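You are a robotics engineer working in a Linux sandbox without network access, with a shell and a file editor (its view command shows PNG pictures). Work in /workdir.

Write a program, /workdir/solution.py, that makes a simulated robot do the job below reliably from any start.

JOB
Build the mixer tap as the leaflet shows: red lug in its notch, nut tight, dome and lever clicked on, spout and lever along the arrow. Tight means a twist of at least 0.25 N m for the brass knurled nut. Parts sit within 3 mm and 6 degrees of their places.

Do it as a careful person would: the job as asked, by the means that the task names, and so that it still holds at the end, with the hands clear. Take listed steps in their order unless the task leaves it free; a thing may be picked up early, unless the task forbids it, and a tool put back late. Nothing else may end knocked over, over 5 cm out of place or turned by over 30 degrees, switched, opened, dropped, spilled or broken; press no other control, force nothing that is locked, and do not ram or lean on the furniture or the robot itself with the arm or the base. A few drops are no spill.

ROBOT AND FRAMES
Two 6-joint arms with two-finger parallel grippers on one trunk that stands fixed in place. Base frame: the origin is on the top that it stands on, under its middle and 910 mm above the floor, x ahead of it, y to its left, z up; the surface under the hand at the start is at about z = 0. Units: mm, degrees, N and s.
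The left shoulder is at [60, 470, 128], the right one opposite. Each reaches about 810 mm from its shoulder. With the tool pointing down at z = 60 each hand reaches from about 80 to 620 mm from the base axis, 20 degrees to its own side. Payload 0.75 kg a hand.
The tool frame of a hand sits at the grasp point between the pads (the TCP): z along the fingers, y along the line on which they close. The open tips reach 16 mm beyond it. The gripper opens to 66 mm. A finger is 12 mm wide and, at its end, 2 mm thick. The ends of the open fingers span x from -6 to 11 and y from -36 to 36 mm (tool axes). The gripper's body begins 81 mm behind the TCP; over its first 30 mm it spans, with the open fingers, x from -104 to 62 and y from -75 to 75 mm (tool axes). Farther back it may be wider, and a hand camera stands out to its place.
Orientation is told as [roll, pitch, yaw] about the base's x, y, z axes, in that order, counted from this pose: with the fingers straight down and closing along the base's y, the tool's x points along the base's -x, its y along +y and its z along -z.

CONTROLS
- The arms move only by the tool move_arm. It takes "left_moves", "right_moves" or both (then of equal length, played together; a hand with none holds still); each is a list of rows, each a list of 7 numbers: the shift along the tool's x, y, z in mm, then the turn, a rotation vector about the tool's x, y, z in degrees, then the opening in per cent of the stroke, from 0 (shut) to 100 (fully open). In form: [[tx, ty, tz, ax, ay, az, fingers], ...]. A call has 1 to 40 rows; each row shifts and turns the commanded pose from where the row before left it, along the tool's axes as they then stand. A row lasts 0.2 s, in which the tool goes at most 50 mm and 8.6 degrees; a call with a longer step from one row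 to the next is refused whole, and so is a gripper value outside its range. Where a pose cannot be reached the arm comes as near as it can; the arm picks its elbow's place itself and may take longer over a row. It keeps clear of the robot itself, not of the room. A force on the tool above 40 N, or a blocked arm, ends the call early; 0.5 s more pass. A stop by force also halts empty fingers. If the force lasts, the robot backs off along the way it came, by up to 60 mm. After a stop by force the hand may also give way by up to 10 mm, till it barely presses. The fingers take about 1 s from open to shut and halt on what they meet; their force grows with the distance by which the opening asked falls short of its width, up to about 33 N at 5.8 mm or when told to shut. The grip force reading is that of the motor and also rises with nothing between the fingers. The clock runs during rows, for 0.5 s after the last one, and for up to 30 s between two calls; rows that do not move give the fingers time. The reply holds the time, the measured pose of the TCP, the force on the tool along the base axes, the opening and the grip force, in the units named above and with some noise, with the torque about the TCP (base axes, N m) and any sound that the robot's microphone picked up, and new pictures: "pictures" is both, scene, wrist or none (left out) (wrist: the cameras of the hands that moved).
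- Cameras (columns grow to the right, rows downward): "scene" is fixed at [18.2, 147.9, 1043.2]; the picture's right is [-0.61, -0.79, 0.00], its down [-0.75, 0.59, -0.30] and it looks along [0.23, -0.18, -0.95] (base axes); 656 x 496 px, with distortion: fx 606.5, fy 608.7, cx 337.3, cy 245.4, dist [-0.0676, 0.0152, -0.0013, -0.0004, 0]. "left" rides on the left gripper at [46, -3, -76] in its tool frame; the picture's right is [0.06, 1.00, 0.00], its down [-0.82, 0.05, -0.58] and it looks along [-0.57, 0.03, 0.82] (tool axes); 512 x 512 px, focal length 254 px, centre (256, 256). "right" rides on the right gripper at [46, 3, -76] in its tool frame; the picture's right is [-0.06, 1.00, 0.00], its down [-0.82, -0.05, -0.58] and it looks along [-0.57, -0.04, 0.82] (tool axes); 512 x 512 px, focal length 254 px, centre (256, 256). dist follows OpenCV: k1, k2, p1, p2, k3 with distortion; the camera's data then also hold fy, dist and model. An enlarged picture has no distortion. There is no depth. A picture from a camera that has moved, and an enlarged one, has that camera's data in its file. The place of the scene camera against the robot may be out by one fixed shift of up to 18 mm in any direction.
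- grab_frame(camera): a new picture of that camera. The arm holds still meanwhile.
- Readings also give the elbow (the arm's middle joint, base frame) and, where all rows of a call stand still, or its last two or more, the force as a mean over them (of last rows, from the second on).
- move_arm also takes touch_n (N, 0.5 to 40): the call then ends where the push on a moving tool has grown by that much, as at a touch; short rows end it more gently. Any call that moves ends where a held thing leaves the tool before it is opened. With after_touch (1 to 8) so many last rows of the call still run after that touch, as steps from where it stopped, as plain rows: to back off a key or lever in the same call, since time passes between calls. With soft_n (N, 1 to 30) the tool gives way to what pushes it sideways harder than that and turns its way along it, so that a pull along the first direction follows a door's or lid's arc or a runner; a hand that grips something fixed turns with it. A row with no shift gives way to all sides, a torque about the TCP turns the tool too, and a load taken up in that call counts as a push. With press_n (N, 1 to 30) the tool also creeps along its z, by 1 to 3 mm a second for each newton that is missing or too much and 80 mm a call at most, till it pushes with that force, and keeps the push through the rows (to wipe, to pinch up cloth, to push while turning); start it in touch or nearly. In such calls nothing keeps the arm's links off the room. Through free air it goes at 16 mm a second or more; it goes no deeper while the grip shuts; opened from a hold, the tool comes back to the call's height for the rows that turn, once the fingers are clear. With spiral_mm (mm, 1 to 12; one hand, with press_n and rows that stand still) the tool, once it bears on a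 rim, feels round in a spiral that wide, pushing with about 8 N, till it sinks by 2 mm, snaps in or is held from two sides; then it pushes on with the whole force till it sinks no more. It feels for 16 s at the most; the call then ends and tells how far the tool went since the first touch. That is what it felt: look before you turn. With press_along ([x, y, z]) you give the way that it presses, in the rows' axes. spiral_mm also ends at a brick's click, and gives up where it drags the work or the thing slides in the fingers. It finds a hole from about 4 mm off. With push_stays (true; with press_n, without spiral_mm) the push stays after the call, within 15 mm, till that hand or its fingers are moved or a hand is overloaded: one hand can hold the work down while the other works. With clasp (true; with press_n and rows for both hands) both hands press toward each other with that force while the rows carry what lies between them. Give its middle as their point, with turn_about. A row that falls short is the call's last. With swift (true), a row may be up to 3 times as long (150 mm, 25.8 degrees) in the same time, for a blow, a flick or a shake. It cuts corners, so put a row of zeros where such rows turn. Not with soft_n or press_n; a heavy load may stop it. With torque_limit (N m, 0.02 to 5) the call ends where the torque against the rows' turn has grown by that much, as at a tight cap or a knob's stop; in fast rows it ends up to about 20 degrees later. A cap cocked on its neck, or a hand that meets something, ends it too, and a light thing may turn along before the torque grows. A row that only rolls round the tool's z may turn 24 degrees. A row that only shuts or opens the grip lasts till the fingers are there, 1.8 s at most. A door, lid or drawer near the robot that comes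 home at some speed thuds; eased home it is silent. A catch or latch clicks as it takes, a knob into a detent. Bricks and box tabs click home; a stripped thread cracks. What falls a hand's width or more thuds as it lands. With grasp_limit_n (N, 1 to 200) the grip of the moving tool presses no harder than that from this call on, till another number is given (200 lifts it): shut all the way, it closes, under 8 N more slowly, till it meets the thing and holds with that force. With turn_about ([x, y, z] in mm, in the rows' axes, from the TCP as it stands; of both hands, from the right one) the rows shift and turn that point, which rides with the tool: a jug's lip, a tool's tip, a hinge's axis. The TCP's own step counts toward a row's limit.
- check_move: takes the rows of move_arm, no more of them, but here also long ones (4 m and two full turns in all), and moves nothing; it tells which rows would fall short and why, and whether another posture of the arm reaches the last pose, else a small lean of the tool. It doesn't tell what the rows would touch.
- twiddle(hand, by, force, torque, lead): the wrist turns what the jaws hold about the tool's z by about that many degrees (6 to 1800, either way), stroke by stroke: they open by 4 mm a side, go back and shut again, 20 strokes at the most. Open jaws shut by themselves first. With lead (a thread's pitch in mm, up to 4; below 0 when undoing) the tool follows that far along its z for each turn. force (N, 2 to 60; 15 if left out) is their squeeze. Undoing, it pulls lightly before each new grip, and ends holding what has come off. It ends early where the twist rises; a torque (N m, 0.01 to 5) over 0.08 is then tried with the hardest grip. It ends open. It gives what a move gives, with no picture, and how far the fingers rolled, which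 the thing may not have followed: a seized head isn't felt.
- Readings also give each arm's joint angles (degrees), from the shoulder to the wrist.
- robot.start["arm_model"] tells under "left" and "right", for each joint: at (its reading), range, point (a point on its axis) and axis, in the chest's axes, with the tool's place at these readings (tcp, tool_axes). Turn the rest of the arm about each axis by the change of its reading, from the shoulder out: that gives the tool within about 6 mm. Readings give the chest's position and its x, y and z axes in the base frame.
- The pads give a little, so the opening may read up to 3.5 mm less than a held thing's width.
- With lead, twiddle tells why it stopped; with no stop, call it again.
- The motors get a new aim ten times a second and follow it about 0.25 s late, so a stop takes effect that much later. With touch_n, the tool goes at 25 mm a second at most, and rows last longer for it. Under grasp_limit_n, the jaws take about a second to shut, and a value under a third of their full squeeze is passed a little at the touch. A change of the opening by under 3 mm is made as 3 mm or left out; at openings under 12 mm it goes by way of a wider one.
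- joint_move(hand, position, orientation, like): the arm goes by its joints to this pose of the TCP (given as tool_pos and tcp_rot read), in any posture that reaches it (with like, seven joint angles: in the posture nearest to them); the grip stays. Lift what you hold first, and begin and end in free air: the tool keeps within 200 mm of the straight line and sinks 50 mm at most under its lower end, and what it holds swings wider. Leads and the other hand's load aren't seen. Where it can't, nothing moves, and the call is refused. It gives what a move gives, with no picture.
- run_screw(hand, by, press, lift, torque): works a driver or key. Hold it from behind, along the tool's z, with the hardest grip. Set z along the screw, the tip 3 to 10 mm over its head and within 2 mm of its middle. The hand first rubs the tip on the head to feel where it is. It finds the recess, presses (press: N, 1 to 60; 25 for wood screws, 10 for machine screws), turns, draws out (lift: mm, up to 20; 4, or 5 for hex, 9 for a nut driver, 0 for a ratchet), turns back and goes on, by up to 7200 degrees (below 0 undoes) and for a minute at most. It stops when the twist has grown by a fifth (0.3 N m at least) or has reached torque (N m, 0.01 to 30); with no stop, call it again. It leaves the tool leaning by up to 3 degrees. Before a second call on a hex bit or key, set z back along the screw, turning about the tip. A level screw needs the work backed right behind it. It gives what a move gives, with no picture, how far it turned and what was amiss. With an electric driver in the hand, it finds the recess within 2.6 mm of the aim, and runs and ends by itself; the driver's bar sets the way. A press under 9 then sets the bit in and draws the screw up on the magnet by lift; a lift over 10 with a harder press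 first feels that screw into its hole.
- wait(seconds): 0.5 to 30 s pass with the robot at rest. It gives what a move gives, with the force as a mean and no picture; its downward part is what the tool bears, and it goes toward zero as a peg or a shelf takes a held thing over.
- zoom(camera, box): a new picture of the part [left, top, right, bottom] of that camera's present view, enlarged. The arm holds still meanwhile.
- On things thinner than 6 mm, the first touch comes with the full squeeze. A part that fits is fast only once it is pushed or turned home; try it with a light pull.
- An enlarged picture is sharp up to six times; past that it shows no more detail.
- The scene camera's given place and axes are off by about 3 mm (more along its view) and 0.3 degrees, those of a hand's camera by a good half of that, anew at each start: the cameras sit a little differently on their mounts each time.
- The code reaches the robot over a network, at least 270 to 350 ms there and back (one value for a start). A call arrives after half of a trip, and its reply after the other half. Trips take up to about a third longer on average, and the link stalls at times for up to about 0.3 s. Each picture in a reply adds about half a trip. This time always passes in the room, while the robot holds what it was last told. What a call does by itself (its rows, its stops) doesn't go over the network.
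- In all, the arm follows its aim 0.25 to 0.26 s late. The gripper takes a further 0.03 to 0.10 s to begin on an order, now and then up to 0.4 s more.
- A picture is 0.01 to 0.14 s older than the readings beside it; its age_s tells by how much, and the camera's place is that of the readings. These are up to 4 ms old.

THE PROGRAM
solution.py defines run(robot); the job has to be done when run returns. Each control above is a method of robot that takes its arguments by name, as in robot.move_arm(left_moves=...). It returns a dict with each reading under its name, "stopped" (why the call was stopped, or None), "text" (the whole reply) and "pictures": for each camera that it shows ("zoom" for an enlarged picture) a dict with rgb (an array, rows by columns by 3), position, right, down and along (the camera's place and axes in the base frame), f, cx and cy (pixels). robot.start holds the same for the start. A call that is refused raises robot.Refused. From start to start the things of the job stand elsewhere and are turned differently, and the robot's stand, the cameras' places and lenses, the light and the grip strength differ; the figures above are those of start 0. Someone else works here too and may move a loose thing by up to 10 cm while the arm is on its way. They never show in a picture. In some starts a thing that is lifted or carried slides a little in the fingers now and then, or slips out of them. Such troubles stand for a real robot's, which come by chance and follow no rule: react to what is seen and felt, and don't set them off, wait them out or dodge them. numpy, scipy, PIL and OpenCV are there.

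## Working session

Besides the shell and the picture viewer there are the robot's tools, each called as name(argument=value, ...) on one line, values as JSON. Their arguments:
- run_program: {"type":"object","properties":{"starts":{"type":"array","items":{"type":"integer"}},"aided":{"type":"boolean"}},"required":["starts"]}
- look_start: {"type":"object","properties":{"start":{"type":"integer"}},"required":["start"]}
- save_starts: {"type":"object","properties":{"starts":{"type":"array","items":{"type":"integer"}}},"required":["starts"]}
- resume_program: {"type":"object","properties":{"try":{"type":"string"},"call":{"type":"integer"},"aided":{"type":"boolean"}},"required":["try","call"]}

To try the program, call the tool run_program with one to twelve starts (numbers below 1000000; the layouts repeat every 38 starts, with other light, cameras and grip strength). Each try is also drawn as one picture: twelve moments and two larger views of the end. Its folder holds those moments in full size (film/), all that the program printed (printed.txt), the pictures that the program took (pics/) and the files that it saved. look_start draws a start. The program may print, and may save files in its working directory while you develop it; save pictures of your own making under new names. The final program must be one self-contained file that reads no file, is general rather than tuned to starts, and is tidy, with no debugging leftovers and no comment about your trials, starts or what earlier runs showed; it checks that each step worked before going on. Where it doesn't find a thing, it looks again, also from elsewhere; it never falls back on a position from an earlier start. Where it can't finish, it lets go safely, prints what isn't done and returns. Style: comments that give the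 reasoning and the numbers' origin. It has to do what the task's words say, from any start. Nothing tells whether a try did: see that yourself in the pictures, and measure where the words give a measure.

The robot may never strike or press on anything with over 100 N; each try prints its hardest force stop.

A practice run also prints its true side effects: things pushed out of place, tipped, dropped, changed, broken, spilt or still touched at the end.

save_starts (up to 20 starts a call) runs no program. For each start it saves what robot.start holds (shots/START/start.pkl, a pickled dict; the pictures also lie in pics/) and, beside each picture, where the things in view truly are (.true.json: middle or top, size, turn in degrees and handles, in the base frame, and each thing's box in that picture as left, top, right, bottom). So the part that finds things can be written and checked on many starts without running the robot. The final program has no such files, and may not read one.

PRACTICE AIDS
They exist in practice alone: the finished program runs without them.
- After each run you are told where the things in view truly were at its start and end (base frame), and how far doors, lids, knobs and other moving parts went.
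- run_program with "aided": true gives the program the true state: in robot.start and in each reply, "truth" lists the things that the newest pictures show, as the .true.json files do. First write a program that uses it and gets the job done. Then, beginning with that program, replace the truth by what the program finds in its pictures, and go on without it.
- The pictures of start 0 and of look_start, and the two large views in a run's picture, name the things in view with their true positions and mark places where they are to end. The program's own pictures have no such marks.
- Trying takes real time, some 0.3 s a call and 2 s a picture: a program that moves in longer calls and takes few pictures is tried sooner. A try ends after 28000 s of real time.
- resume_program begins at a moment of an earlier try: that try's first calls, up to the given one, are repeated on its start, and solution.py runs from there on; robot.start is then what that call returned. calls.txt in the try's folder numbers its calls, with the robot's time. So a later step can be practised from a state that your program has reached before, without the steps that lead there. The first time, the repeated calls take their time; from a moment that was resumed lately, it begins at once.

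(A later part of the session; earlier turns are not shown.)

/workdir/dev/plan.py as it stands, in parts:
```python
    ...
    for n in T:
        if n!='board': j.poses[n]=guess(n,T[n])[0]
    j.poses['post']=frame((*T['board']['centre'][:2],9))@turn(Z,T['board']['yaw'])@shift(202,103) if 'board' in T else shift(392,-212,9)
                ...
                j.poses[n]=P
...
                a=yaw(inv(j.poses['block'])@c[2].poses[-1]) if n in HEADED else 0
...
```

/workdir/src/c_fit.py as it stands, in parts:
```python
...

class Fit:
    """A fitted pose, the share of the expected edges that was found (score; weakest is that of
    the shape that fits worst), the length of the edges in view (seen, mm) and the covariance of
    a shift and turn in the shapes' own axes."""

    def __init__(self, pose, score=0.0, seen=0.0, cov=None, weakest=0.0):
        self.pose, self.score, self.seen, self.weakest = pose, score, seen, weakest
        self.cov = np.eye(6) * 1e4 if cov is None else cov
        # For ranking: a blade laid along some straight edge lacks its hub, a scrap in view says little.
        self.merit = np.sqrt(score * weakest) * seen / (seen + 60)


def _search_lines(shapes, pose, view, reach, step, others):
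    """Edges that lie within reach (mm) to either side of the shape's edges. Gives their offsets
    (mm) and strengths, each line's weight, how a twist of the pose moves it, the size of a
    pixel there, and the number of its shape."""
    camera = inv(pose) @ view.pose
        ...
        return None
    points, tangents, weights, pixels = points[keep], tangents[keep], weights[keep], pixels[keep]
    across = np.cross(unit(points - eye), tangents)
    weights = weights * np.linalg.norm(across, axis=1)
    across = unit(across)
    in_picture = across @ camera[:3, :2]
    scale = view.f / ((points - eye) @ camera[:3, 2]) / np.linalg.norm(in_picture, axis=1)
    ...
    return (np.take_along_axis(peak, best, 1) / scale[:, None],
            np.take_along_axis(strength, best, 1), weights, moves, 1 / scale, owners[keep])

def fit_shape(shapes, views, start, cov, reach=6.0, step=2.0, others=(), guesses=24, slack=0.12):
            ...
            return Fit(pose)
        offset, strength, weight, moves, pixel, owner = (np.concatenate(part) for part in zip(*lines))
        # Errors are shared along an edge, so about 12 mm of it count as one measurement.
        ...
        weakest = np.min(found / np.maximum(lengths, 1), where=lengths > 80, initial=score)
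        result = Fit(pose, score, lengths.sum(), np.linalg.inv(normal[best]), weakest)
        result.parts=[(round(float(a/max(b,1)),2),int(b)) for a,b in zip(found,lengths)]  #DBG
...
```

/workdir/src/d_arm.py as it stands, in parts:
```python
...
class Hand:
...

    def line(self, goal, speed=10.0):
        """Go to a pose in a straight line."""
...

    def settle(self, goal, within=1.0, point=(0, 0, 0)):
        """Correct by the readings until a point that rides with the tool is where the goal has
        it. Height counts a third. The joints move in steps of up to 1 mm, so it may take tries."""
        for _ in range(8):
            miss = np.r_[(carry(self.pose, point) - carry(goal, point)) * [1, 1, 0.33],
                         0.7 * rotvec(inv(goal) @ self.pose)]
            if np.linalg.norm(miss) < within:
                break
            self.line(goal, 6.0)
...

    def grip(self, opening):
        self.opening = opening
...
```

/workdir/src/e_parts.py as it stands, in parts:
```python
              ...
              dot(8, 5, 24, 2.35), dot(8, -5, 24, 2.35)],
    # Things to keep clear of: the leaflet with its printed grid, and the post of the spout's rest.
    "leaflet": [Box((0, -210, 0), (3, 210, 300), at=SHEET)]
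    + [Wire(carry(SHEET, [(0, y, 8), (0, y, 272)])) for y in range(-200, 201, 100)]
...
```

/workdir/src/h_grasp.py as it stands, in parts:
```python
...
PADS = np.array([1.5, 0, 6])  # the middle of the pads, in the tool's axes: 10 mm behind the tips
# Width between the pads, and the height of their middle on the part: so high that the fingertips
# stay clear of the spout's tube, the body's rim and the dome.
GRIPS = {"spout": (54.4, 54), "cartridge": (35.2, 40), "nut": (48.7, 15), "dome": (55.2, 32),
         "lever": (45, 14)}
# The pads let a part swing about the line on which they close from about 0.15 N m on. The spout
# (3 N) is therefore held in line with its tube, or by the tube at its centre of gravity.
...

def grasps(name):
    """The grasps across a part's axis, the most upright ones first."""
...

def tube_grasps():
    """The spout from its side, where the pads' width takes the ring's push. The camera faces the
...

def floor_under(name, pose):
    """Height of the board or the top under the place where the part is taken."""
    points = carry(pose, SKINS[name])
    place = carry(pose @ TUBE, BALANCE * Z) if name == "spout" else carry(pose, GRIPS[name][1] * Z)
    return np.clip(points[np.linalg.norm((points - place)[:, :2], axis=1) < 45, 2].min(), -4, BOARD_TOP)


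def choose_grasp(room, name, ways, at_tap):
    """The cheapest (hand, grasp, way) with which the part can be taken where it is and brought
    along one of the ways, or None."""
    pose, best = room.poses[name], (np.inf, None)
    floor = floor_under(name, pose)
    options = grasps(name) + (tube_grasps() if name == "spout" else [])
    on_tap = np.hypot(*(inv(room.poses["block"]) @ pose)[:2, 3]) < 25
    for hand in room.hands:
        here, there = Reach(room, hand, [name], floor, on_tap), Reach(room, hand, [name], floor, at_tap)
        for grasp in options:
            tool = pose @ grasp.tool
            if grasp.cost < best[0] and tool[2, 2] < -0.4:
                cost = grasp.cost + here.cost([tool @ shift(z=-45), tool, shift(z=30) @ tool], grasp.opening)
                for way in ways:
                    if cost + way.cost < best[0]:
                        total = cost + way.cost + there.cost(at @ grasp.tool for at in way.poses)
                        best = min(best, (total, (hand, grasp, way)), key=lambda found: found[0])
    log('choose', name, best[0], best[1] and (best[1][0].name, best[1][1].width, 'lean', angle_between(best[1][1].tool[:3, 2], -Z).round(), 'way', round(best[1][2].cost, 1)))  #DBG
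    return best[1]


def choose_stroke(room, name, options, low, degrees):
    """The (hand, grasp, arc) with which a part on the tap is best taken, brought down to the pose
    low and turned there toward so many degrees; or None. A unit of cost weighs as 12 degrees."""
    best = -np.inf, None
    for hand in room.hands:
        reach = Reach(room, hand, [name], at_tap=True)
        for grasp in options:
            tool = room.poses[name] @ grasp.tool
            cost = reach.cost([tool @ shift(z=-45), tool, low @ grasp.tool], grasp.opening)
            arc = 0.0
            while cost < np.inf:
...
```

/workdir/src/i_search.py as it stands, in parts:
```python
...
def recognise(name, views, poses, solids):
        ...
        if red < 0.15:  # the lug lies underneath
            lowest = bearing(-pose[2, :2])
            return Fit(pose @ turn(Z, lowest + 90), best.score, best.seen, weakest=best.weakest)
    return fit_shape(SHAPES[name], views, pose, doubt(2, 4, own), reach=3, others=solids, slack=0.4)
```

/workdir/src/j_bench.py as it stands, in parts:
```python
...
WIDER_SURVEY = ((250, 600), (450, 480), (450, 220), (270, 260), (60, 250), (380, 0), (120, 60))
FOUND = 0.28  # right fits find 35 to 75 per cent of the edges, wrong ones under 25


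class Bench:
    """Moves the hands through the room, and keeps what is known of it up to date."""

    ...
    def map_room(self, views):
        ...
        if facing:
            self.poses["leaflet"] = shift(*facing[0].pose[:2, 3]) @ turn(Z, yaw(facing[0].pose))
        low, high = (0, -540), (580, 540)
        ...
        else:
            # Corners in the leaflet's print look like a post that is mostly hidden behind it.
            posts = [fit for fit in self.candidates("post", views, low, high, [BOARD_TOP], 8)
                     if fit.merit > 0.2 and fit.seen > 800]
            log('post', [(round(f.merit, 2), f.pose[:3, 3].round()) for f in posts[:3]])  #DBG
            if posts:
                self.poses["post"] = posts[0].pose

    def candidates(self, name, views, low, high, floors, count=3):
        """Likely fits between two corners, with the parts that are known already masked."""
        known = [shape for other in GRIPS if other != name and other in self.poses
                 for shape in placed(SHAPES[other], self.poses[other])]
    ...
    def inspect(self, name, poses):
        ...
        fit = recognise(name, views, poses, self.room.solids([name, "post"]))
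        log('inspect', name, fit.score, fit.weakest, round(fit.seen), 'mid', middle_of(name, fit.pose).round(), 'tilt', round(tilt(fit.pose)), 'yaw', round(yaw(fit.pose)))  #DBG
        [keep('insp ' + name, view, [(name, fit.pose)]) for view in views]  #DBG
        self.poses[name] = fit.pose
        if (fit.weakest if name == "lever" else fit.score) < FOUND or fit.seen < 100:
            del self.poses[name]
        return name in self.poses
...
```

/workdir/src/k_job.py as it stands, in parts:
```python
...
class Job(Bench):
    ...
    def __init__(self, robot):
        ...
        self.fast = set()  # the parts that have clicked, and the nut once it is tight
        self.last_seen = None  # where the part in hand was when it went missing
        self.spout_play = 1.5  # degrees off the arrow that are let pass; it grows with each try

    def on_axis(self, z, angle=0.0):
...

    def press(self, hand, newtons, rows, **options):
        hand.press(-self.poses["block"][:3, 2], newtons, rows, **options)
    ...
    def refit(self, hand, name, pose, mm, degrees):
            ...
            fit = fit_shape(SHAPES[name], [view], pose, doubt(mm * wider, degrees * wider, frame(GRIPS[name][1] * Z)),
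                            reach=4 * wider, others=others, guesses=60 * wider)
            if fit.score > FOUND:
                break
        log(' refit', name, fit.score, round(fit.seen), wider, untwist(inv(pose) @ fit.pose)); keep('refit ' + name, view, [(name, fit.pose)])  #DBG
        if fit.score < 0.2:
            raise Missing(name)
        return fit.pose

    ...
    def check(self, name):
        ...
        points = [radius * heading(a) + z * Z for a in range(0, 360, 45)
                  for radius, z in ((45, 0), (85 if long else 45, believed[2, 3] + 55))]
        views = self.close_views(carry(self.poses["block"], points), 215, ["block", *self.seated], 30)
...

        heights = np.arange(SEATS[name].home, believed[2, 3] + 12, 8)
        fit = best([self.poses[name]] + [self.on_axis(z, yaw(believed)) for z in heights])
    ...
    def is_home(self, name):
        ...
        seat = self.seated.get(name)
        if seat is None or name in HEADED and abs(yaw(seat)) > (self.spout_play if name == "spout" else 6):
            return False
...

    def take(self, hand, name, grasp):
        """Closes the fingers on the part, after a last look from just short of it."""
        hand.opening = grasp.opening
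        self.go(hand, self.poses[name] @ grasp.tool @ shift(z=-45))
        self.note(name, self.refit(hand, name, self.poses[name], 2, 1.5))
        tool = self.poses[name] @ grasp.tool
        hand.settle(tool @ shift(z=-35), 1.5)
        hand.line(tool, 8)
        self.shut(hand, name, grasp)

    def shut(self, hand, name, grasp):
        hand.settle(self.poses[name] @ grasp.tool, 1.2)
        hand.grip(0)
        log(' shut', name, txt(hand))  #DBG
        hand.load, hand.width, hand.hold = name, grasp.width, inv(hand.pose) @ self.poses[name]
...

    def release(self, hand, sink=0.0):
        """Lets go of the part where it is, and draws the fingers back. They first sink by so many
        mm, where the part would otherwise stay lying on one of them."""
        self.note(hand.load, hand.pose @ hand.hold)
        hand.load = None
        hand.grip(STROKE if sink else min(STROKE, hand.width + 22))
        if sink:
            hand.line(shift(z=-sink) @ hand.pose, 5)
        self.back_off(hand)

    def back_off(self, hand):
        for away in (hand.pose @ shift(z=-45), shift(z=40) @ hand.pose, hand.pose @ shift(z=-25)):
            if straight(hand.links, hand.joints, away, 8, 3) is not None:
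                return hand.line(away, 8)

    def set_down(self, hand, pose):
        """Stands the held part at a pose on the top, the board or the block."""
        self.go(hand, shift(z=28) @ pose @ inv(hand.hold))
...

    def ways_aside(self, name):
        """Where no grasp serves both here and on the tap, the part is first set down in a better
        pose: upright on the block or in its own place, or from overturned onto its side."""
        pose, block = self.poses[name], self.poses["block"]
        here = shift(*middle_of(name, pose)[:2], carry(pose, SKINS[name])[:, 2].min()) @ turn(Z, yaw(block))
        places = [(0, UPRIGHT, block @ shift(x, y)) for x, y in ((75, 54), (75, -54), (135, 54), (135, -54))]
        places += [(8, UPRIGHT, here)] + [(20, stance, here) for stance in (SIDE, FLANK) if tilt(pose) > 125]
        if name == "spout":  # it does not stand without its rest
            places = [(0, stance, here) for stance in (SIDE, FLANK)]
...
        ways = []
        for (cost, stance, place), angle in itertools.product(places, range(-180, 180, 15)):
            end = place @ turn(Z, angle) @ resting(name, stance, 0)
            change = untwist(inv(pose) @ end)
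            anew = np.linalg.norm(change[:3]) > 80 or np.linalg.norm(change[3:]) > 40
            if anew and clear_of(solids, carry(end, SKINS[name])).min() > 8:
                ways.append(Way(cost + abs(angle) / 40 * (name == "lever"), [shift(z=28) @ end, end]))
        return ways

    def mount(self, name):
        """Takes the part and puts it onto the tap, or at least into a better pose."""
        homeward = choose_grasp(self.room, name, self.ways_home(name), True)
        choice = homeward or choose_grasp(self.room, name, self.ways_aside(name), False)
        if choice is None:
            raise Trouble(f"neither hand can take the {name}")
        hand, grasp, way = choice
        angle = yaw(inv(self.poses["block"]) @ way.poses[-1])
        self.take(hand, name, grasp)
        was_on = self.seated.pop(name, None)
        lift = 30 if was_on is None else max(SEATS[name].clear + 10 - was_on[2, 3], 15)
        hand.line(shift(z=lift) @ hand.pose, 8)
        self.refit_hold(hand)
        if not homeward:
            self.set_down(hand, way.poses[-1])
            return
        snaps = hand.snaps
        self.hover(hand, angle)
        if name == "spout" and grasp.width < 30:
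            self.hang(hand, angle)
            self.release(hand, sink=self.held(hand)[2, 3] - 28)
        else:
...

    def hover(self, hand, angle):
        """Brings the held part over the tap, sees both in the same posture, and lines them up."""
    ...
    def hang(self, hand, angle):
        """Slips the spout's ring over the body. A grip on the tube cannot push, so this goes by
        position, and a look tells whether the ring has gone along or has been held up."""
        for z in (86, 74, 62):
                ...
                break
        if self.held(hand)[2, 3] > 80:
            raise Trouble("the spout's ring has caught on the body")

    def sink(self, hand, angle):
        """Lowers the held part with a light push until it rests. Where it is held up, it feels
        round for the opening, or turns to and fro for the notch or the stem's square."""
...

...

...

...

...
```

```bash
cd /workdir && python3 - <<'E'
exec(open('/workdir/dev/ed.py').read())
# --- fit: share of the edges that is in view
C='c_fit'
between(C,'class Fit:','def _search_lines','''class Fit:
    """A fitted pose; the share of the edges in view that was found (score; weakest is that of the
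    shape that fits worst); their length (seen, mm) and their share of all edges that face the
    cameras (shown); and the covariance of a shift and turn in the shapes' own axes."""

    def __init__(self, pose, score=0.0, weakest=0.0, seen=0.0, shown=0.0, cov=None):
        self.pose, self.score, self.weakest, self.seen = pose, score, weakest, seen
        self.cov = np.eye(6) * 1e4 if cov is None else cov
        # For ranking: a blade laid along some straight edge lacks its hub, a scrap in view says little.
        self.merit = np.sqrt(score * weakest * shown)


''')
sub(C,'''    pixel there, and the number of its shape."""''','''    pixel there and the number of its shape; and the weight of all lines, in view or not."""''')
sub(C,'''    points, tangents, weights, pixels = points[keep], tangents[keep], weights[keep], pixels[keep]
    across = np.cross(unit(points - eye), tangents)
    weights = weights * np.linalg.norm(across, axis=1)
    across = unit(across)
''','''    across = np.cross(unit(points - eye), tangents)
    weights = weights * np.linalg.norm(across, axis=1)
    points, pixels, across = points[keep], pixels[keep], unit(across[keep])
''')
sub(C,'''            np.take_along_axis(strength, best, 1), weights, moves, 1 / scale, owners[keep])''','''            np.take_along_axis(strength, best, 1), weights[keep], moves, 1 / scale, owners[keep], weights)''')
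sub(C,'''pixel, owner = (np.concatenate(part) for part in zip(*lines))''','''pixel, owner, whole = (np.concatenate(part) for part in zip(*lines))
        shown = weight.sum() / whole.sum() * len(lines) / len(views)''')
sub(C,'Fit(pose, score, lengths.sum(), np.linalg.inv(normal[best]), weakest)','Fit(pose, score, weakest, lengths.sum(), shown, np.linalg.inv(normal[best]))')
sub('i_search','''            lowest = bearing(-pose[2, :2])
            return Fit(pose @ turn(Z, lowest + 90), best.score, best.seen, weakest=best.weakest)
''','''            best.pose = pose @ turn(Z, bearing(-pose[2, :2]) + 90)
            return best
''')
sub('e_parts','''    "leaflet": [Box((0, -210, 0), (3, 210, 300), at=SHEET)]''','''    "leaflet": [Box((0, -210, 0), (3, 210, 300), at=SHEET), Box((50, -210, 0), (190, 210, 90), 0)]''')
sub('e_parts','''the leaflet with its printed grid, and the post of the spout's rest.''','''the leaflet with the room under its fold and its printed grid, and
    # the post of the spout's rest.''')
J='j_bench'
sub(J,'''            # Corners in the leaflet's print look like a post that is mostly hidden behind it.
            posts = [fit for fit in self.candidates("post", views, low, high, [BOARD_TOP], 8)
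                     if fit.merit > 0.2 and fit.seen > 800]
            log('post', [(round(f.merit, 2), f.pose[:3, 3].round()) for f in posts[:3]])  #DBG
            if posts:
''','''            posts = self.candidates("post", views, low, high, [BOARD_TOP], 8)
            log('post', [(round(f.merit, 2), f.pose[:3, 3].round()) for f in posts[:3]])  #DBG
            if posts and posts[0].merit > 0.25:
''')
sub(J,'''with the parts that are known already masked."""
        known = [shape for other in GRIPS if other != name and other in self.poses''','''with the leaflet and the parts already known masked."""
        known = [shape for other in (*GRIPS, "leaflet") if other != name and other in self.poses''')
E
cat > dev/insp1.py <<'E'
exec(open('/workdir/dev/showp.py').read().split("if __name__")[0])
import os;os.chdir('/tmp');exec(open('/workdir/dev/hooks.py').read())
for r in sys.argv[1:]:
    P=loadp(r);s=int(r.split('start')[1]);T={NAMES.get(k,k):v for k,v in start_truth(s).items()}
    D,B,_=pickle.load(open(f'/workdir/runs/{r}/survey2.pkl','rb'));V=[untab(d) for d in D]
    L=[f for f in Ground(V,(300,-450),(800,450)).candidates("leaflet",[5],FIXTURES,5) if f.pose[0,0]>0]
    others=FIXTURES+placed(SHAPES['block'][:1],B)+placed(SHAPES['leaflet'][:2],shift(*L[0].pose[:2,3])@turn(Z,yaw(L[0].pose)))
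    out=[];seen=[]
    for a,b in zip(P,P[1:]):
        if a[0].startswith('insp') and a[0]==b[0] and np.allclose(a[2][0][1],b[2][0][1]):
            n,pose=a[2][0];m=middle_of(n,pose)
            if any(n==k and np.linalg.norm(m-x)<6 for k,x in seen): continue
            seen.append((n,m))
            f=fit_shape(SHAPES[n],[untab(a[1]),untab(b[1])],pose,doubt(1,1),reach=2,others=others,slack=.4)
            d=np.linalg.norm(m[:2]-T[n]['centre'][:2]) if n in T else -1
            out.append(f"{n[:3]}{'*' if 0<=d<25 else ''} {f.merit:.2f}({f.score:.2f})")
    print(r,'leaflet %.2f'%L[0].merit,L[0].pose[:2,3].round(),' '.join(out),flush=True)
E
A="022_start0 022_start5 022_start25" B="022_start12 022_start2 022_start10" dev/par.sh dev/insp1.py
```

```text
022_start0 leaflet 0.15 [518. -12.] spo* 0.33(0.42) nut* 0.62(0.62) dom* 0.56(0.56) car* 0.48(0.51) lev 0.06(0.27) lev* 0.47(0.53) dom* 0.10(0.11) dom 0.62(0.62)
022_start5 leaflet 0.21 [ 474. -137.] spo* 0.44(0.55) nut* 0.70(0.70) dom* 0.77(0.77) car* 0.55(0.58) lev* 0.62(0.63)
022_start25 leaflet 0.15 [479.  -9.] spo* 0.31(0.46) nut* 0.80(0.80) dom* 0.64(0.64) car* 0.53(0.65) lev* 0.64(0.69) lev 0.56(0.60)
022_start12 leaflet 0.18 [446.  -6.] spo* 0.41(0.47) nut* 0.68(0.68) dom* 0.64(0.64) car* 0.43(0.48) lev* 0.57(0.59)
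022_start2 leaflet 0.20 [500.   9.] spo* 0.37(0.45) nut* 0.64(0.64) dom 0.25(0.70) dom* 0.62(0.62) car 0.14(0.34) car* 0.47(0.57) lev 0.19(0.51) lev 0.24(0.40) lev 0.19(0.52) lev 0.28(0.36) lev 0.18(0.24) lev 0.03(0.10) lev 0.13(0.14) lev 0.19(0.27) lev 0.23(0.28) lev 0.20(0.33) lev* 0.47(0.51)
022_start10 leaflet 0.07 [ 485. -157.] spo* 0.35(0.47) nut* 0.80(0.80) dom 0.00(0.00) car* 0.53(0.60) lev* 0.56(0.63) spo* 0.10(0.36) spo* 0.07(0.09) spo* 0.38(0.52) spo* 0.12(0.43) spo 0.36(0.53) nut 0.25(0.25) nut 0.33(0.33) nut 0.76(0.76) dom 0.00(0.00) dom 0.00(0.02)
```

```bash
cd /workdir && cat > dev/leaf2.py <<'E'
exec(open('/workdir/dev/sv.py').read())
import os;os.chdir('/tmp');exec(open('/workdir/dev/hooks.py').read())
for s in sys.argv[1:]:
    if '_' in s:
        D,B,_=pickle.load(open(f'/workdir/runs/{s}/survey2.pkl','rb'));V=[untab(d) for d in D];T={NAMES.get(k,k):v for k,v in start_truth(int(s.split('start')[1])).items()}
    else: V,B,T=survey(int(s))
    if 'leaflet' not in T: continue
    off=B[:2,3]+60*B[:2,0]-np.array(T['block']['centre'][:2]);G=shift(*off)@guess('leaflet',T['leaflet'])[0]
    L=[f for f in Ground(V,(300,-450),(800,450)).candidates("leaflet",[5],FIXTURES,5) if f.pose[0,0]>0]
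    def d(f): e=inv(G)@f.pose;return '%d,%d,%d'%(e[0,3],e[1,3],yaw(e))
    print(s,'merit',d(L[0]),'| score',*['%s(%.2f %d)'%(d(f),f.score,f.seen) for f in sorted(L,key=lambda f:-f.score)[:3]],'| s*seen',d(max(L,key=lambda f:f.score*f.seen)),flush=True)
E
A="0 1 5 7 8 11 12 022_start10 022_start2" B="14 18 25 29 32 33 37 022_start12 022_start5" dev/par.sh dev/leaf2.py
```

```text
0 merit -8,0,0 | score -8,0,0(0.32 7739) -12,-26,1(0.20 6354) -10,37,0(0.19 7966) | s*seen -8,0,0
1 merit 1,-2,0 | score 1,-2,0(0.36 9491) 0,33,0(0.20 9052) 0,-39,-2(0.19 13756) | s*seen 1,-2,0
5 merit -1,-3,0 | score -1,-3,0(0.40 8863) -11,-34,-1(0.23 9175) -192,27,-59(0.11 11152) | s*seen -1,-3,0
7 merit -9,-3,0 | score -9,-3,0(0.36 8217) -11,-17,0(0.26 7310) -8,82,-1(0.22 11017) | s*seen -9,-3,0
8 merit -7,-102,0 | score -7,-102,0(0.29 6356) -6,-18,-2(0.28 5301) -7,44,0(0.25 5691) | s*seen -7,118,0
11 merit -8,4,0 | score -8,4,0(0.35 4843) -8,0,0(0.33 4817) -7,-36,0(0.29 5408) | s*seen -8,4,0
12 merit -8,-4,-1 | score -8,-4,-1(0.41 5305) -7,-101,0(0.28 7490) -7,-40,0(0.27 8130) | s*seen -7,-40,0
022_start10 merit -7,-104,0 | score -23,-23,0(0.27 4841) -7,-104,0(0.26 10318) -7,-140,3(0.16 11691) | s*seen -7,-104,0
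022_start2 merit 1,0,0 | score 1,0,0(0.47 7268) 2,37,0(0.26 8582) 1,-38,0(0.25 10392) | s*seen 1,0,0
18 merit -10,-2,0 | score -10,-2,0(0.34 7140) -9,97,0(0.29 6791) -13,-25,0(0.26 6514) | s*seen -12,-108,0
29 merit 0,-5,0 | score 0,-5,0(0.34 12326) 4,-25,-1(0.22 14849) -230,-250,37(0.11 12109) | s*seen 0,-5,0
32 merit 3,-4,0 | score 3,-4,0(0.39 6022) 10,-12,0(0.31 6471) 9,-45,0(0.26 6301) | s*seen 3,-4,0
33 merit -2,0,0 | score -2,0,0(0.45 6830) -10,0,0(0.38 5916) 1,-21,0(0.28 6576) | s*seen -2,0,0
37 merit -6,7,0 | score -6,7,0(0.26 8430) -8,-20,0(0.25 8300) -6,35,0(0.25 5882) | s*seen -9,-43,0
022_start12 merit -9,-4,-1 | score -9,-4,-1(0.42 5336) -8,14,0(0.29 6011) 4,-43,0(0.27 8071) | s*seen -9,-4,-1
022_start5 merit 0,-2,0 | score 0,-2,0(0.40 7893) -241,-31,4(0.08 13917) -242,-33,4(0.08 13419) | s*seen 0,-2,0
```

```bash
cd /workdir && python3 - <<'E'
exec(open('/workdir/dev/ed.py').read())
between('e_parts','    # Things to keep clear of','SKINS =','''    # The leaflet with its printed grid. It may be found a column off, so the room that is kept
    # for it, with that under its fold, is 110 mm wider on either side.
    "leaflet": [Box((0, -210, 0), (3, 210, 300), at=SHEET)]
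    + [Wire(carry(SHEET, [(0, y, 8), (0, y, 272)])) for y in range(-200, 201, 100)]
    + [Wire(carry(SHEET, [(0, -200, z), (0, 200, z)])) for z in (8, 140, 272)],
    "leaflet's room": [Box((-5, -320, 0), (3, 320, 300), at=SHEET), Box((45, -320, 0), (190, 320, 90))],
    "post": [Box((-20, -20, 0), (20, 20, 68))],  # of the spout's rest
}
''')
J='j_bench'
sub(J,'''            self.poses["leaflet"] = shift(*facing[0].pose[:2, 3]) @ turn(Z, yaw(facing[0].pose))''','''            pose = max(facing, key=lambda fit: fit.score).pose
            self.poses["leaflet's room"] = shift(*pose[:2, 3]) @ turn(Z, yaw(pose))''')
sub(J,'''(*GRIPS, "leaflet")''','''(*GRIPS, "leaflet's room")''')
sub(J,'''        if (fit.weakest if name == "lever" else fit.score) < FOUND or fit.seen < 100:
''','''        if fit.merit < RECOGNISED[name]:
''')
sub(J,'''log('inspect', name, fit.score, fit.weakest, round(fit.seen),''','''log('inspect', name, fit.merit, fit.score, round(fit.seen),''')
sub(J,'''FOUND = 0.28  # right fits find 35 to 75 per cent of the edges, wrong ones under 25
''','''FOUND = 0.28  # right fits find 35 to 75 per cent of the edges, wrong ones under 25
# Two thirds of the merit that a part has in close views: chrome mirrors its surroundings, and a
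# plain round thing fits other round things in part.
RECOGNISED = {"spout": 0.22, "cartridge": 0.3, "nut": 0.42, "dome": 0.4, "lever": 0.35}
''')
D='d_arm'
between(D,'    def line(self','    def settle(','''    def line(self, goal, speed=10.0, **options):
        """Go to a pose in a straight line."""
        path = straight(self.links, self.joints, goal, speed, speed / 3)
        if path is None:
            raise Trouble("a pose is out of reach")
        return self.follow(path, speed * 1.6, min(speed / 2, 8), **options)

''')
sub(D,'''            if np.linalg.norm(miss) < within:
''','''            if np.linalg.norm(miss) < within or np.linalg.norm(self.force) > 20:
''')
sub(D,'''The joints move in steps of up to 1 mm, so it may take tries."""''','''The joints move in steps of up to 1 mm, so it may take tries.
        A force beyond the joints' friction means that something is in the way."""''')
between(D,'    def press(self','    def grip(','''    def press(self, way, newtons, rows, turned=0.0, about=None, **options):
        """Push along a direction of the base frame, turning by so many degrees about that
        direction through a point, or through the TCP."""
        along = self.links.tool(self.q)[:3, :3].T @ way
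        if about is not None:
            options["turn_about"] = carry(inv(self.pose), about).tolist()
        self.move([np.r_[0, 0, 0, along * turned / rows]] * rows, press_n=float(newtons),
                  press_along=along.tolist(), **options)
        self.lag = np.zeros(6)

''')
H='h_grasp'
between(H,'# Width between the pads','# The pads let','''# Width between the pads, and the height of their middle on the part: so high that the fingertips
# stay clear of the spout's tube, the body's rim and the dome; and where it is only moved about.
GRIPS = {"spout": (54.4, 54, 54), "cartridge": (35.2, 40, 28), "nut": (48.7, 15, 14),
         "dome": (55.2, 32, 24), "lever": (45, 14, 10)}
''')
between(H,'def grasps(name)','def tube_grasps','''def grasps(name, pose=np.eye(4), aside=False):
    """The grasps across a part's axis, the most upright ones first; to set it aside, those from
    its underside too. Of a part that lies at this pose, some close exactly level."""
    width, height = GRIPS[name][0], GRIPS[name][1 + aside]
    first = bearing(pose[2, :2]) if 45 < tilt(pose) < 135 and name not in ("spout", "lever") else 0
    leans = range(-165, 181, 15) if aside else (
        0, -8, -16, -25, -35, -45, -55, -65, -78, -90, 10, 20, 32, 45, 55, 65, 78, 90)
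    found = []
    for azimuth, lean in itertools.product(first + np.arange(0, 360, 15), leans):
        off_x = abs(wrap(2 * azimuth)) / 2  # at 90 the fingers close along the part's x
        if {"spout": off_x == 90 and abs(lean) < 40, "lever": off_x <= 45}.get(name, True):
            found.append(Grasp((lean / 22) ** 2, across(height, azimuth, lean), width,
                               min(STROKE, width + 22)))
    return sorted(found, key=lambda grasp: grasp.cost)


def hub_grasps():
    """The lever from its side, by the two faces of its hub."""
    return [Grasp(0, shift(z=12) @ turn(Z, azimuth) @ frame_zx((-8, 0, 0), X, side * Y) @ shift(*-PADS), 24, 44)
            for azimuth in (60, 75, 90, 105, -60, -75, -90, -105) for side in (1, -1)]


''')
between(H,'def floor_under','def choose_stroke','''def floor_under(name, pose):
    """Height of the board or the top under the place where the part is taken, 2 mm generous."""
    points = carry(pose, skin_of(SHAPES[name][:1]) if name == "cartridge" else SKINS[name])
    place = carry(pose @ TUBE, BALANCE * Z) if name == "spout" else carry(pose, GRIPS[name][1] * Z)
    return np.clip(points[np.linalg.norm((points - place)[:, :2], axis=1) < 45, 2].min(), -2, BOARD_TOP) + 2


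def slant_cost(tool):
    """A hand that slants far comes near the top with its body."""
    return (angle_between(tool[:3, 2], -Z) / 35) ** 2 if tool[2, 2] < -0.4 else np.inf


def choose_grasp(room, name, ways, aside):
    """The least cost, and the (hand, grasp, way) with which the part can be taken where it is
    and brought along one of the ways: onto the tap, or aside."""
    pose, best = room.poses[name], (np.inf, None)
    floor = floor_under(name, pose)
    options = grasps(name, pose, aside) + {"spout": tube_grasps(), "lever": hub_grasps() * aside}.get(name, [])
    on_tap = np.hypot(*(inv(room.poses["block"]) @ pose)[:2, 3]) < 25
    for hand in room.hands:
        here, there = Reach(room, hand, [name], floor, on_tap), Reach(room, hand, [name], floor, not aside)
        for grasp in options:
            tool = pose @ grasp.tool
            cost = slant_cost(tool) if aside else grasp.cost
            if cost < best[0] and tool[2, 2] < -0.4:
                cost += here.cost([tool @ shift(z=-45), tool, shift(z=30) @ tool], grasp.opening)
                for way in ways:
                    total = cost + way.cost
                    if aside and total < best[0]:
                        total += slant_cost(way.poses[-1] @ grasp.tool)
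                    if total < best[0]:
                        total += there.cost((at @ grasp.tool for at in way.poses), grasp.opening if aside else STROKE)
                        best = min(best, (total, (hand, grasp, way)), key=lambda found: found[0])
    log('choose', name, 'aside' * aside, best[0], best[1] and (best[1][0].name, best[1][1].width, 'lean', round(angle_between(best[1][1].tool[:3, 2], -Z)), 'way', round(best[1][2].cost, 1)))  #DBG
    return best


''')
K='k_job'
between(K,'    def ways_aside(self, name):','    def hover(','''    def ways_aside(self, name):
        """Where no grasp serves both here and on the tap, the part is first set down in a better
        pose: upright, or lying where a slanted hand can take it. An overturned one is laid on its
        side. The lever's blade bars the way from there, so it is leant on its rim, and let fall
        upright: its centre of gravity is 15 mm high and 22 mm from that rim, which allows 55 degrees."""
        pose, block = self.poses[name], self.poses["block"]
        stances = [(0, UPRIGHT)] if name != "spout" else []  # it does not stand without its rest
        if tilt(pose) > 125:
            stances = [(8, SIDE @ turn(Z, angle)) for angle in (45, 135)]
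        elif tilt(pose) > 55 or name == "spout":
            stances += [(8, frame_zx((0, 0, 0), pose[:3, 2] * [1, 1, 0], pose[:3, 0]))]
            stances += [(0, turn(X, angle)) for angle in (38, -38) if name == "lever"]
        middle = middle_of(name, pose) * [1, 1, 0]
        places = [(0, frame(middle + (floor_under(name, pose) - 2) * Z))]
        # The top is known to be there only between the part and the block, and a little beside.
        places += [(1 + far / 150, frame(spot + BOARD_TOP / 2 * Z)) for far in (90, 180) for spot in (
            middle + far * heading(bearing(block[:3, 3] - middle) + angle) for angle in range(-80, 81, 40))]
        places += [(0, block @ shift(x, y)) for x in (75, 135) for y in (54, -54) if name in ("cartridge", "nut", "dome")]
        solids = self.room.solids([name, "block"]) + placed(SHAPES["block"][1:], block)
        reaches = [Reach(self.room, hand, [name]) for hand in self.hands]
        ways = []
        for (cost, stance), (far, place), angle in itertools.product(stances, places, range(-180, 180, 15)):
            end = place @ turn(Z, angle) @ resting(name, stance, 0)
            points, change = carry(end, SKINS[name]), untwist(inv(pose) @ end)
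            on_block = place[2, 3] > 30
            if (np.linalg.norm(change[:3]) < 80 and np.linalg.norm(change[3:]) < 40 or on_block and cost
                    or clear_of(solids, points).min() < 8
                    or not on_block and clear_of(placed(SHAPES["block"][:1], block), points + 30 * Z).min() < 20):
                continue
            if cost and name not in ("spout", "lever"):  # it has to be taken again, slanting from its top
                cost += min(reach.cost([end @ across(GRIPS[name][1], bearing(end[2, :2]) + side, lean)])
                            for reach in reaches for side, lean in ((0, 45), (180, -45)))
            if cost < np.inf:
                ways.append(Way(cost + far, [shift(z=28) @ end, end]))
        return sorted(ways, key=lambda way: way.cost)

    def mount(self, name):
        """Takes the part and puts it onto the tap, or at least into a better pose."""
        cost, choice = choose_grasp(self.room, name, self.ways_home(name), False)
        aside = False
        if cost > 12:  # hand and arm would be cramped
            other_cost, other = choose_grasp(self.room, name, self.ways_aside(name), True)
            if other is not None and (choice is None or other_cost < cost + 3 and name not in self.set_aside):
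                choice, aside = other, True
        if choice is None:
            raise Trouble(f"neither hand can take the {name}")
        hand, grasp, way = choice
        self.take(hand, name, grasp)
        was_on = self.seated.pop(name, None)
        lift = 30 if was_on is None else max(SEATS[name].clear + 10 - was_on[2, 3], 15)
        hand.line(shift(z=lift) @ hand.pose, 8)
        self.refit_hold(hand)
        if aside:
            self.set_aside.add(name)
            return self.set_down(hand, way.poses[-1])
        angle = yaw(inv(self.poses["block"]) @ way.poses[-1])
        by_tube = name == "spout" and grasp.width < 30
        snaps = hand.snaps
        for _ in range(3):
            self.hover(hand, angle)
            if self.hang(hand, angle) if by_tube else self.sink(hand, angle):
                break
            hand.line(shift(z=max(SEATS[name].clear + 10 - self.held(hand)[2, 3], 5)) @ hand.pose, 6)
        else:
            raise Trouble(f"the {name} does not go down")
        if by_tube:
            # The spout stays cocked where it is let go, or slides down; the fingers allow for both.
            return self.release(hand, sink=self.held(hand)[2, 3] - 30)
        if name in CLICKING and grasp.cost < 1.5 and (name == "dome" or abs(angle) < 1):
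            self.click(hand, snaps)
        self.press(hand, 1, 8)
        self.release(hand)

''')
sub(K,'''        self.last_seen = None  # where the part in hand was when it went missing
        self.spout_play = 1.5  # degrees off the arrow that are let pass; it grows with each try
''','''        self.set_aside = set()  # the parts that have been moved to a better pose
        self.last_seen = None  # where the part in hand was when it went missing
        self.play = 3.0  # degrees that the spout may be off the arrow; more after each correction
''')
sub(K,'(self.spout_play if name == "spout" else 6)','(self.play if name == "spout" else 5.5)')
sub(K,'''        if self.held(hand)[2, 3] > 80:
            raise Trouble("the spout's ring has caught on the body")
''','''        return self.held(hand)[2, 3] < 80
''')
sub(K,'''position, and a look tells whether the ring has gone along or has been held up."""''','''position, and a look tells whether the ring has gone along. Gives whether it is well on."""''')
between(K,'    def sink(self','    # -- making it fast','''    def sink(self, hand, angle):
        """Lowers the held part with a light push, and gives whether it rests. Where it is held
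        up, it feels round for the opening, or turns to and fro for the notch or the stem's square."""
        name, seat = hand.load, SEATS[hand.load]
        rests = seat.rests + 7 * (name == "cartridge" and abs(angle) > 1)  # the lug lies on the rim

        def above():
            return self.held(hand)[2, 3] - rests

        if self.held(hand)[2, 3] > seat.meets:
            hand.line(self.on_axis(seat.meets - 3, angle) @ inv(hand.hold), 4)
        stalls = 0
        while stalls < 3:
            before = above()
            # A push of 5 N lowers the hand by about 3 mm a row.
            self.press(hand, 5 + 2 * stalls, int(np.clip(before / 3 + 4, 5, 20)))
            stalled = before - above() < 1
            if above() < (4.5 if stalled else 2.5):  # the readings' heights are good to 3 mm
                return True
            stalls += stalled
            if stalled and (name == "cartridge" and above() < 11 or name == "lever" and stalls == 2):
                for turned in (4 * stalls, -8 * stalls, 4 * stalls):
                    self.press(hand, 3, 3 * abs(turned) // 4 + 2, turned=turned)
                    if name == "cartridge" and abs(hand.torque[2]) > 0.3:
                        return True  # the notch holds the lug
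            elif stalled:
                self.press(hand, 6, 5, spiral_mm=2 + stalls)
        return above() < 4.5

''')
between(K,'    def push_home(','    def screw(','''    def push_home(self, name):
        """Takes a part that sits on the tap, swivels it if it is the spout, and clicks it on."""
        angle = yaw(self.seated[name])
        fast = name in self.fast
        degrees = -angle if fast else 0.0
        if name == "spout":
            free = self.swivel_room()
            degrees = -min((angle, angle - 360 * np.sign(angle)), key=lambda a: abs(a) + 10 * max(
                a - max(free), min(free) - a, 0))
        covered = name == "spout" and len(self.seated) > 1
        options = swivel_grasps() if covered else [grasp for grasp in grasps(name) if grasp.cost < 3]
        choice = choose_stroke(self.room, name, options, self.on_axis(SEATS[name].home, angle), degrees)
        if choice is None:
            raise Trouble(f"neither hand can reach the {name} on the tap")
        hand, grasp, arc = choice
        snaps = hand.snaps
        self.take(hand, name, grasp)
        angle = yaw(self.seated.pop(name))
        if fast:
            self.swivel_down(hand, angle + arc)
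        else:
            # Above its seals the spout turns freely; on them it would drag the block along.
            z = max(self.held(hand)[2, 3], 25)
            hand.settle(self.on_axis(z, angle) @ inv(hand.hold), 2.0, hand.hold[:3, 3])
            if name == "spout":
                hand.follow(self.arc(hand, self.on_axis(z, angle) @ inv(hand.hold), arc, step=3), spin=4, drag=0)
                hand.settle(self.on_axis(z, angle + arc) @ inv(hand.hold), 1.0, hand.hold[:3, 3])
            if not self.sink(hand, angle + arc):
                raise Trouble(f"the {name} does not go down")
            if arc == degrees:
                self.click(hand, snaps)
        self.press(hand, 1, 8)
        self.release(hand)

    def swivel_down(self, hand, angle):
        """Turns a part that has clicked on to this heading. That takes some 0.4 N m, nearly as
        much as turns the block, so the hand presses the block down meanwhile."""
        self.play = min(self.play + 0.5, 5.0)
        for _ in range(8):
            miss = np.clip(wrap(yaw(self.held(hand)) - angle), -20, 20)
            if abs(miss) < 0.6:
                break
            self.press(hand, 10, 5 + int(abs(miss)), turned=miss, about=self.poses["block"][:3, 3])

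''')
between(K,'    def take(self','    def shut(','''    def take(self, hand, name, grasp):
        """Closes the fingers on the part, after a last look from just short of it."""
        hand.opening = grasp.opening
        self.go(hand, self.poses[name] @ grasp.tool @ shift(z=-45))
        self.note(name, self.refit(hand, name, self.poses[name], 2, 1.5))
        tool = self.poses[name] @ grasp.tool
        hand.settle(tool @ shift(z=-35), 1.5)
        hand.barred.append(tool)  # if the way there fails, another grasp is chosen next
        if hand.line(tool, 8, touch_n=22):
            raise Trouble(f"the fingers meet something short of the {name}")
        hand.barred.pop()
        self.shut(hand, name, grasp)

''')
between(K,'    def release(self','    def set_down(','''    def release(self, hand, sink=0.0):
        """Lets go of the part and draws the fingers back. They first sink by so many mm where the
        part would otherwise stay lying on one of them."""
        self.note(hand.load, shift(z=-sink) @ hand.pose @ hand.hold)
        hand.load = None
        hand.grip(STROKE if sink else min(STROKE, hand.width + 22))
        if sink:
            hand.line(shift(z=-sink) @ hand.pose, 5)
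        self.back_off(hand, 80 if sink else 45)

    def back_off(self, hand, mm=45):
        for away in (hand.pose @ shift(z=-mm), hand.pose @ shift(z=-45), shift(z=40) @ hand.pose):
            if straight(hand.links, hand.joints, away, 8, 3) is not None:
                hand.line(away, 8)
                break

''')
sub(K,'''heights = np.arange(SEATS[name].home, believed[2, 3] + 12, 8)''','''heights = np.arange(SEATS[name].home, believed[2, 3] + (45 if name == "spout" else 12), 8)''')
sub(K,'''(85 if long else 45, believed[2, 3] + 55))]''','''(85 if long else 45, believed[2, 3] + 65))]''')
sub(K,'''        if fit.score < 0.2:
            raise Missing(name)
        return fit.pose''','''        if fit.score < FOUND:
            raise Missing(name)
        return fit.pose''')
sub(K,'''                            reach=4 * wider, others=others, guesses=60 * wider)
            if fit.score > FOUND:''','''                            reach=4 * wider, others=others, guesses=60 * wider)
            if fit.score > 0.38:''')
between(K,'    def look_at(','    def build(','''    def look_at(self, name):
        """Looks where the part is believed to be, and forgets that place if it is not there."""
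        if name in self.poses:
            self.last_seen = middle_of(name, self.poses[name])
        if name in self.seated:
            try:
                self.check(name)
            except Missing as missing:
                if missing.args[0] == "block":
                    raise
                del self.poses[name], self.seated[name]
                self.fast.discard(name)
        elif name in self.poses:
            self.inspect(name, [self.poses[name]])

    def let_go(self):
        """Frees the hands after a trouble. A part that is still held stays on the tap if it is
        well on, and otherwise goes back to where it was taken."""
        for hand in self.hands:
            name = hand.load
            if name:
                pose, seat = hand.pose @ hand.hold, self.held(hand)
                over_tap = np.hypot(*seat[:2, 3]) < 8
                moved = pose[:3, 3] - self.poses[name][:3, 3]
                if hand.gap < hand.width - 12:  # it has slipped out, and lies somewhere below
                    hand.load, self.last_seen = None, middle_of(name, pose)
                    if over_tap:
                        self.note(name, pose)
                    elif np.linalg.norm(moved) > 45:
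                        del self.poses[name]
                elif over_tap and seat[2, 3] < SEATS[name].meets - 6 or np.linalg.norm(moved) < 8:
                    hand.press(-Z, 1, 8)
                    self.release(hand)
                    continue
                else:
                    hand.line(shift(z=20) @ hand.pose, 6)
                    self.set_down(hand, self.poses[name])
                    continue
            if not self.parked(hand):
                hand.grip(max(hand.opening, hand.gap + 10) if hand.opening < STROKE - 10 else STROKE)
                self.back_off(hand)

''')
between(K,'        if name in self.seated and isinstance(trouble','    def run(self','''        self.look_at(name)

''')
P='/workdir/dev/plan.py'
sub(P,"c=choose_grasp(j.room,n,j.ways_home(n),True)","cc,c=choose_grasp(j.room,n,j.ways_home(n),False)")
sub(P,"if not c: choose_grasp(j.room,n,j.ways_aside(n),False);continue","if cc>12: choose_grasp(j.room,n,j.ways_aside(n),True);continue")
sub(P,"if n!='board': j.poses[n]=","if n!='board': j.poses[n+\"'s room\"*(n=='leaflet')]=")
E
grep -n "GRIPS\[name\]" src/*.py | cut -c1-140
cat > dev/plan2.py <<'E'
exec(open('/workdir/dev/plan.py').read().split('for s in')[0])
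# dropped parts at random places and stances: can the planner bring them home, in how many moves?
rng=np.random.default_rng(int(sys.argv[1]))
for it in range(int(sys.argv[2])):
    s=int(rng.integers(38));r=R();r.start=pickle.load(open(f'/workdir/shots/{s}/start.pkl','rb'));T={NAMES.get(k,k):v for k,v in start_truth(s).items()}
    j=Job(r);OUT.clear();t0=time.time()
    for n in T:
        if n!='board': j.poses[n+"'s room"*(n=='leaflet')]=guess(n,T[n])[0]
    j.poses['post']=frame((*T['board']['centre'][:2],9))@turn(Z,T['board']['yaw'])@shift(202,103) if 'board' in T else shift(392,-212,9)
    n=list(SEATS)[it%5]
    for m in SEATS:
        if m==n: break
        j.note(m,j.on_axis(SEATS[m].home))
    st=STANCES[n][1:][int(rng.integers(len(STANCES[n])-1))][0]
    while True:
        xy=rng.uniform((90,-380),(440,380));P=shift(*xy)@turn(Z,rng.uniform(0,360))@resting(n,st@turn(Z,rng.uniform(0,360)*(n=='cartridge')),9*(xy[0]>150))
        pts=carry(P,SKINS[n])
        if min(clear_of(j.room.solids([n]),pts+k*Z).min() for k in (0,25))>3: break
    j.poses[n]=P;res=[]
    for k in range(4):
        cc,c=choose_grasp(j.room,n,j.ways_home(n),False)
        if cc>12:
            oc,o=choose_grasp(j.room,n,j.ways_aside(n),True)
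            if o is not None and (c is None or oc<cc+3 and not k):
                E=o[2].poses[-1];res.append('aside%.0f(%s t%.0f d%.0f)'%(oc,o[0].name[0],tilt(E),np.linalg.norm(middle_of(n,E)[:2]-middle_of(n,j.poses[n])[:2])))
                if n=='lever':
                    m=middle_of(n,E)
                    if tilt(E)<50: E=shift(*m[:2])@turn(Z,yaw(E))@resting(n,UPRIGHT,9)
                    else: E=shift(*m[:2])@turn(Z,yaw(E))@resting(n,SIDE if (frame_zx((0,0,0),Z,E[:3,0])[:3,1]@E[:3,2])<0 else FLANK,9)
                j.poses[n]=E;continue
        res.append('home%.0f'%cc if c else 'NONE');break
    print(s,n,xy.round(),'t%.0f'%tilt(P),'gap %.0f'%min(clear_of(j.room.solids([n]),pts+k*Z).min() for k in (0,25)),*res,'%.0fs'%(time.time()-t0),flush=True)
E
A="1 20" B="2 20" dev/par.sh dev/plan2.py
```

```text
src/h_grasp.py:26:    width, height = GRIPS[name][0], GRIPS[name][1 + aside]
src/h_grasp.py:99:    place = carry(pose @ TUBE, BALANCE * Z) if name == "spout" else carry(pose, GRIPS[name][1] * Z)
src/k_job.py:49:            fit = fit_shape(SHAPES[name], [view], pose, doubt(mm * wider, degrees * wider, frame(GRIPS[name][1] * Z)),
src/k_job.py:237:                cost += min(reach.cost([end @ across(GRIPS[name][1], bearing(end[2, :2]) + side, lean)])
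17 spout [ 92. 111.] t90 gap 29 aside11(l t90 d0) home8 1s
37 cartridge [ 296. -361.] t90 gap 102 home9 0s
10 nut [400. 122.] t90 gap 75 home10 0s
31 dome [ 381. -332.] t90 gap 68 home8 0s
8 lever [  92. -181.] t168 gap 95 aside15(r t90 d90) aside9(r t90 d0) aside8(r t90 d0) aside8(r t90 d0) 11s
14 spout [ 280. -231.] t90 gap 33 home5 0s
24 cartridge [ 180. -324.] t90 gap 46 home11 0s
6 nut [135. -94.] t90 gap 47 aside11(r t90 d0) home5 1s
21 dome [295. 258.] t180 gap 88 aside13(l t90 d0) home5 2s
10 lever [ 219. -297.] t90 gap 34 aside8(r t90 d0) aside8(r t90 d0) aside8(r t90 d0) aside8(r t90 d0) 7s
6 spout [ 164. -279.] t90 gap 79 home7 0s
36 cartridge [ 231. -156.] t90 gap 5 home11 0s
11 nut [227. 361.] t90 gap 71 aside9(l t90 d0) home5 1s
27 dome [436. 196.] t90 gap 27 home11 0s
19 lever [ 430. -163.] t90 gap 9 aside8(r t90 d0) aside8(r t90 d0) aside8(r t90 d0) aside8(r t90 d0) 6s
14 spout [ 407. -367.] t90 gap 56 home7 0s
7 cartridge [182. 265.] t90 gap 55 aside11(l t90 d0) home7 1s
27 nut [391. 177.] t90 gap 39 home9 0s
13 dome [ 178. -323.] t90 gap 47 aside9(r t90 d0) home4 2s
20 lever [275.  85.] t90 gap 29 aside8(l t90 d0) aside8(l t90 d0) aside8(l t90 d0) aside8(l t90 d0) 6s
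31 spout [194. 239.] t90 gap 17 home8 0s
30 cartridge [ 156. -338.] t90 gap 19 home7 0s
27 nut [312. 355.] t180 gap 77 aside17(l t90 d0) home6 2s
21 dome [201. 322.] t180 gap 67 aside13(l t90 d0) home4 3s
7 lever [ 127. -227.] t90 gap 108 aside5(r t38 d90) home4 3s
4 spout [ 301. -294.] t90 gap 64 home6 0s
32 cartridge [125. -38.] t90 gap 32 NONE 1s
23 nut [267. 353.] t90 gap 107 home6 0s
37 dome [ 105. -155.] t90 gap 5 home6 0s
3 lever [ 194. -373.] t168 gap 45 NONE 2s
31 spout [434. -41.] t90 gap 20 home8 0s
28 cartridge [190. 311.] t90 gap 63 home9 0s
14 nut [287. 206.] t90 gap 76 home11 0s
7 dome [324. 307.] t180 gap 42 aside14(l t90 d0) home4 3s
17 lever [378.  36.] t168 gap 22 NONE 1s
2 spout [120. -23.] t90 gap 7 home11 0s
37 cartridge [332. 297.] t90 gap 23 aside10(l t90 d0) home10 1s
34 nut [289. 350.] t180 gap 41 aside18(l t90 d0) home6 2s
14 dome [ 184. -183.] t90 gap 99 home9 0s
33 lever [263. 314.] t90 gap 115 aside8(l t90 d0) aside8(l t90 d0) aside8(l t90 d0) aside8(l t90 d0) 14s
```

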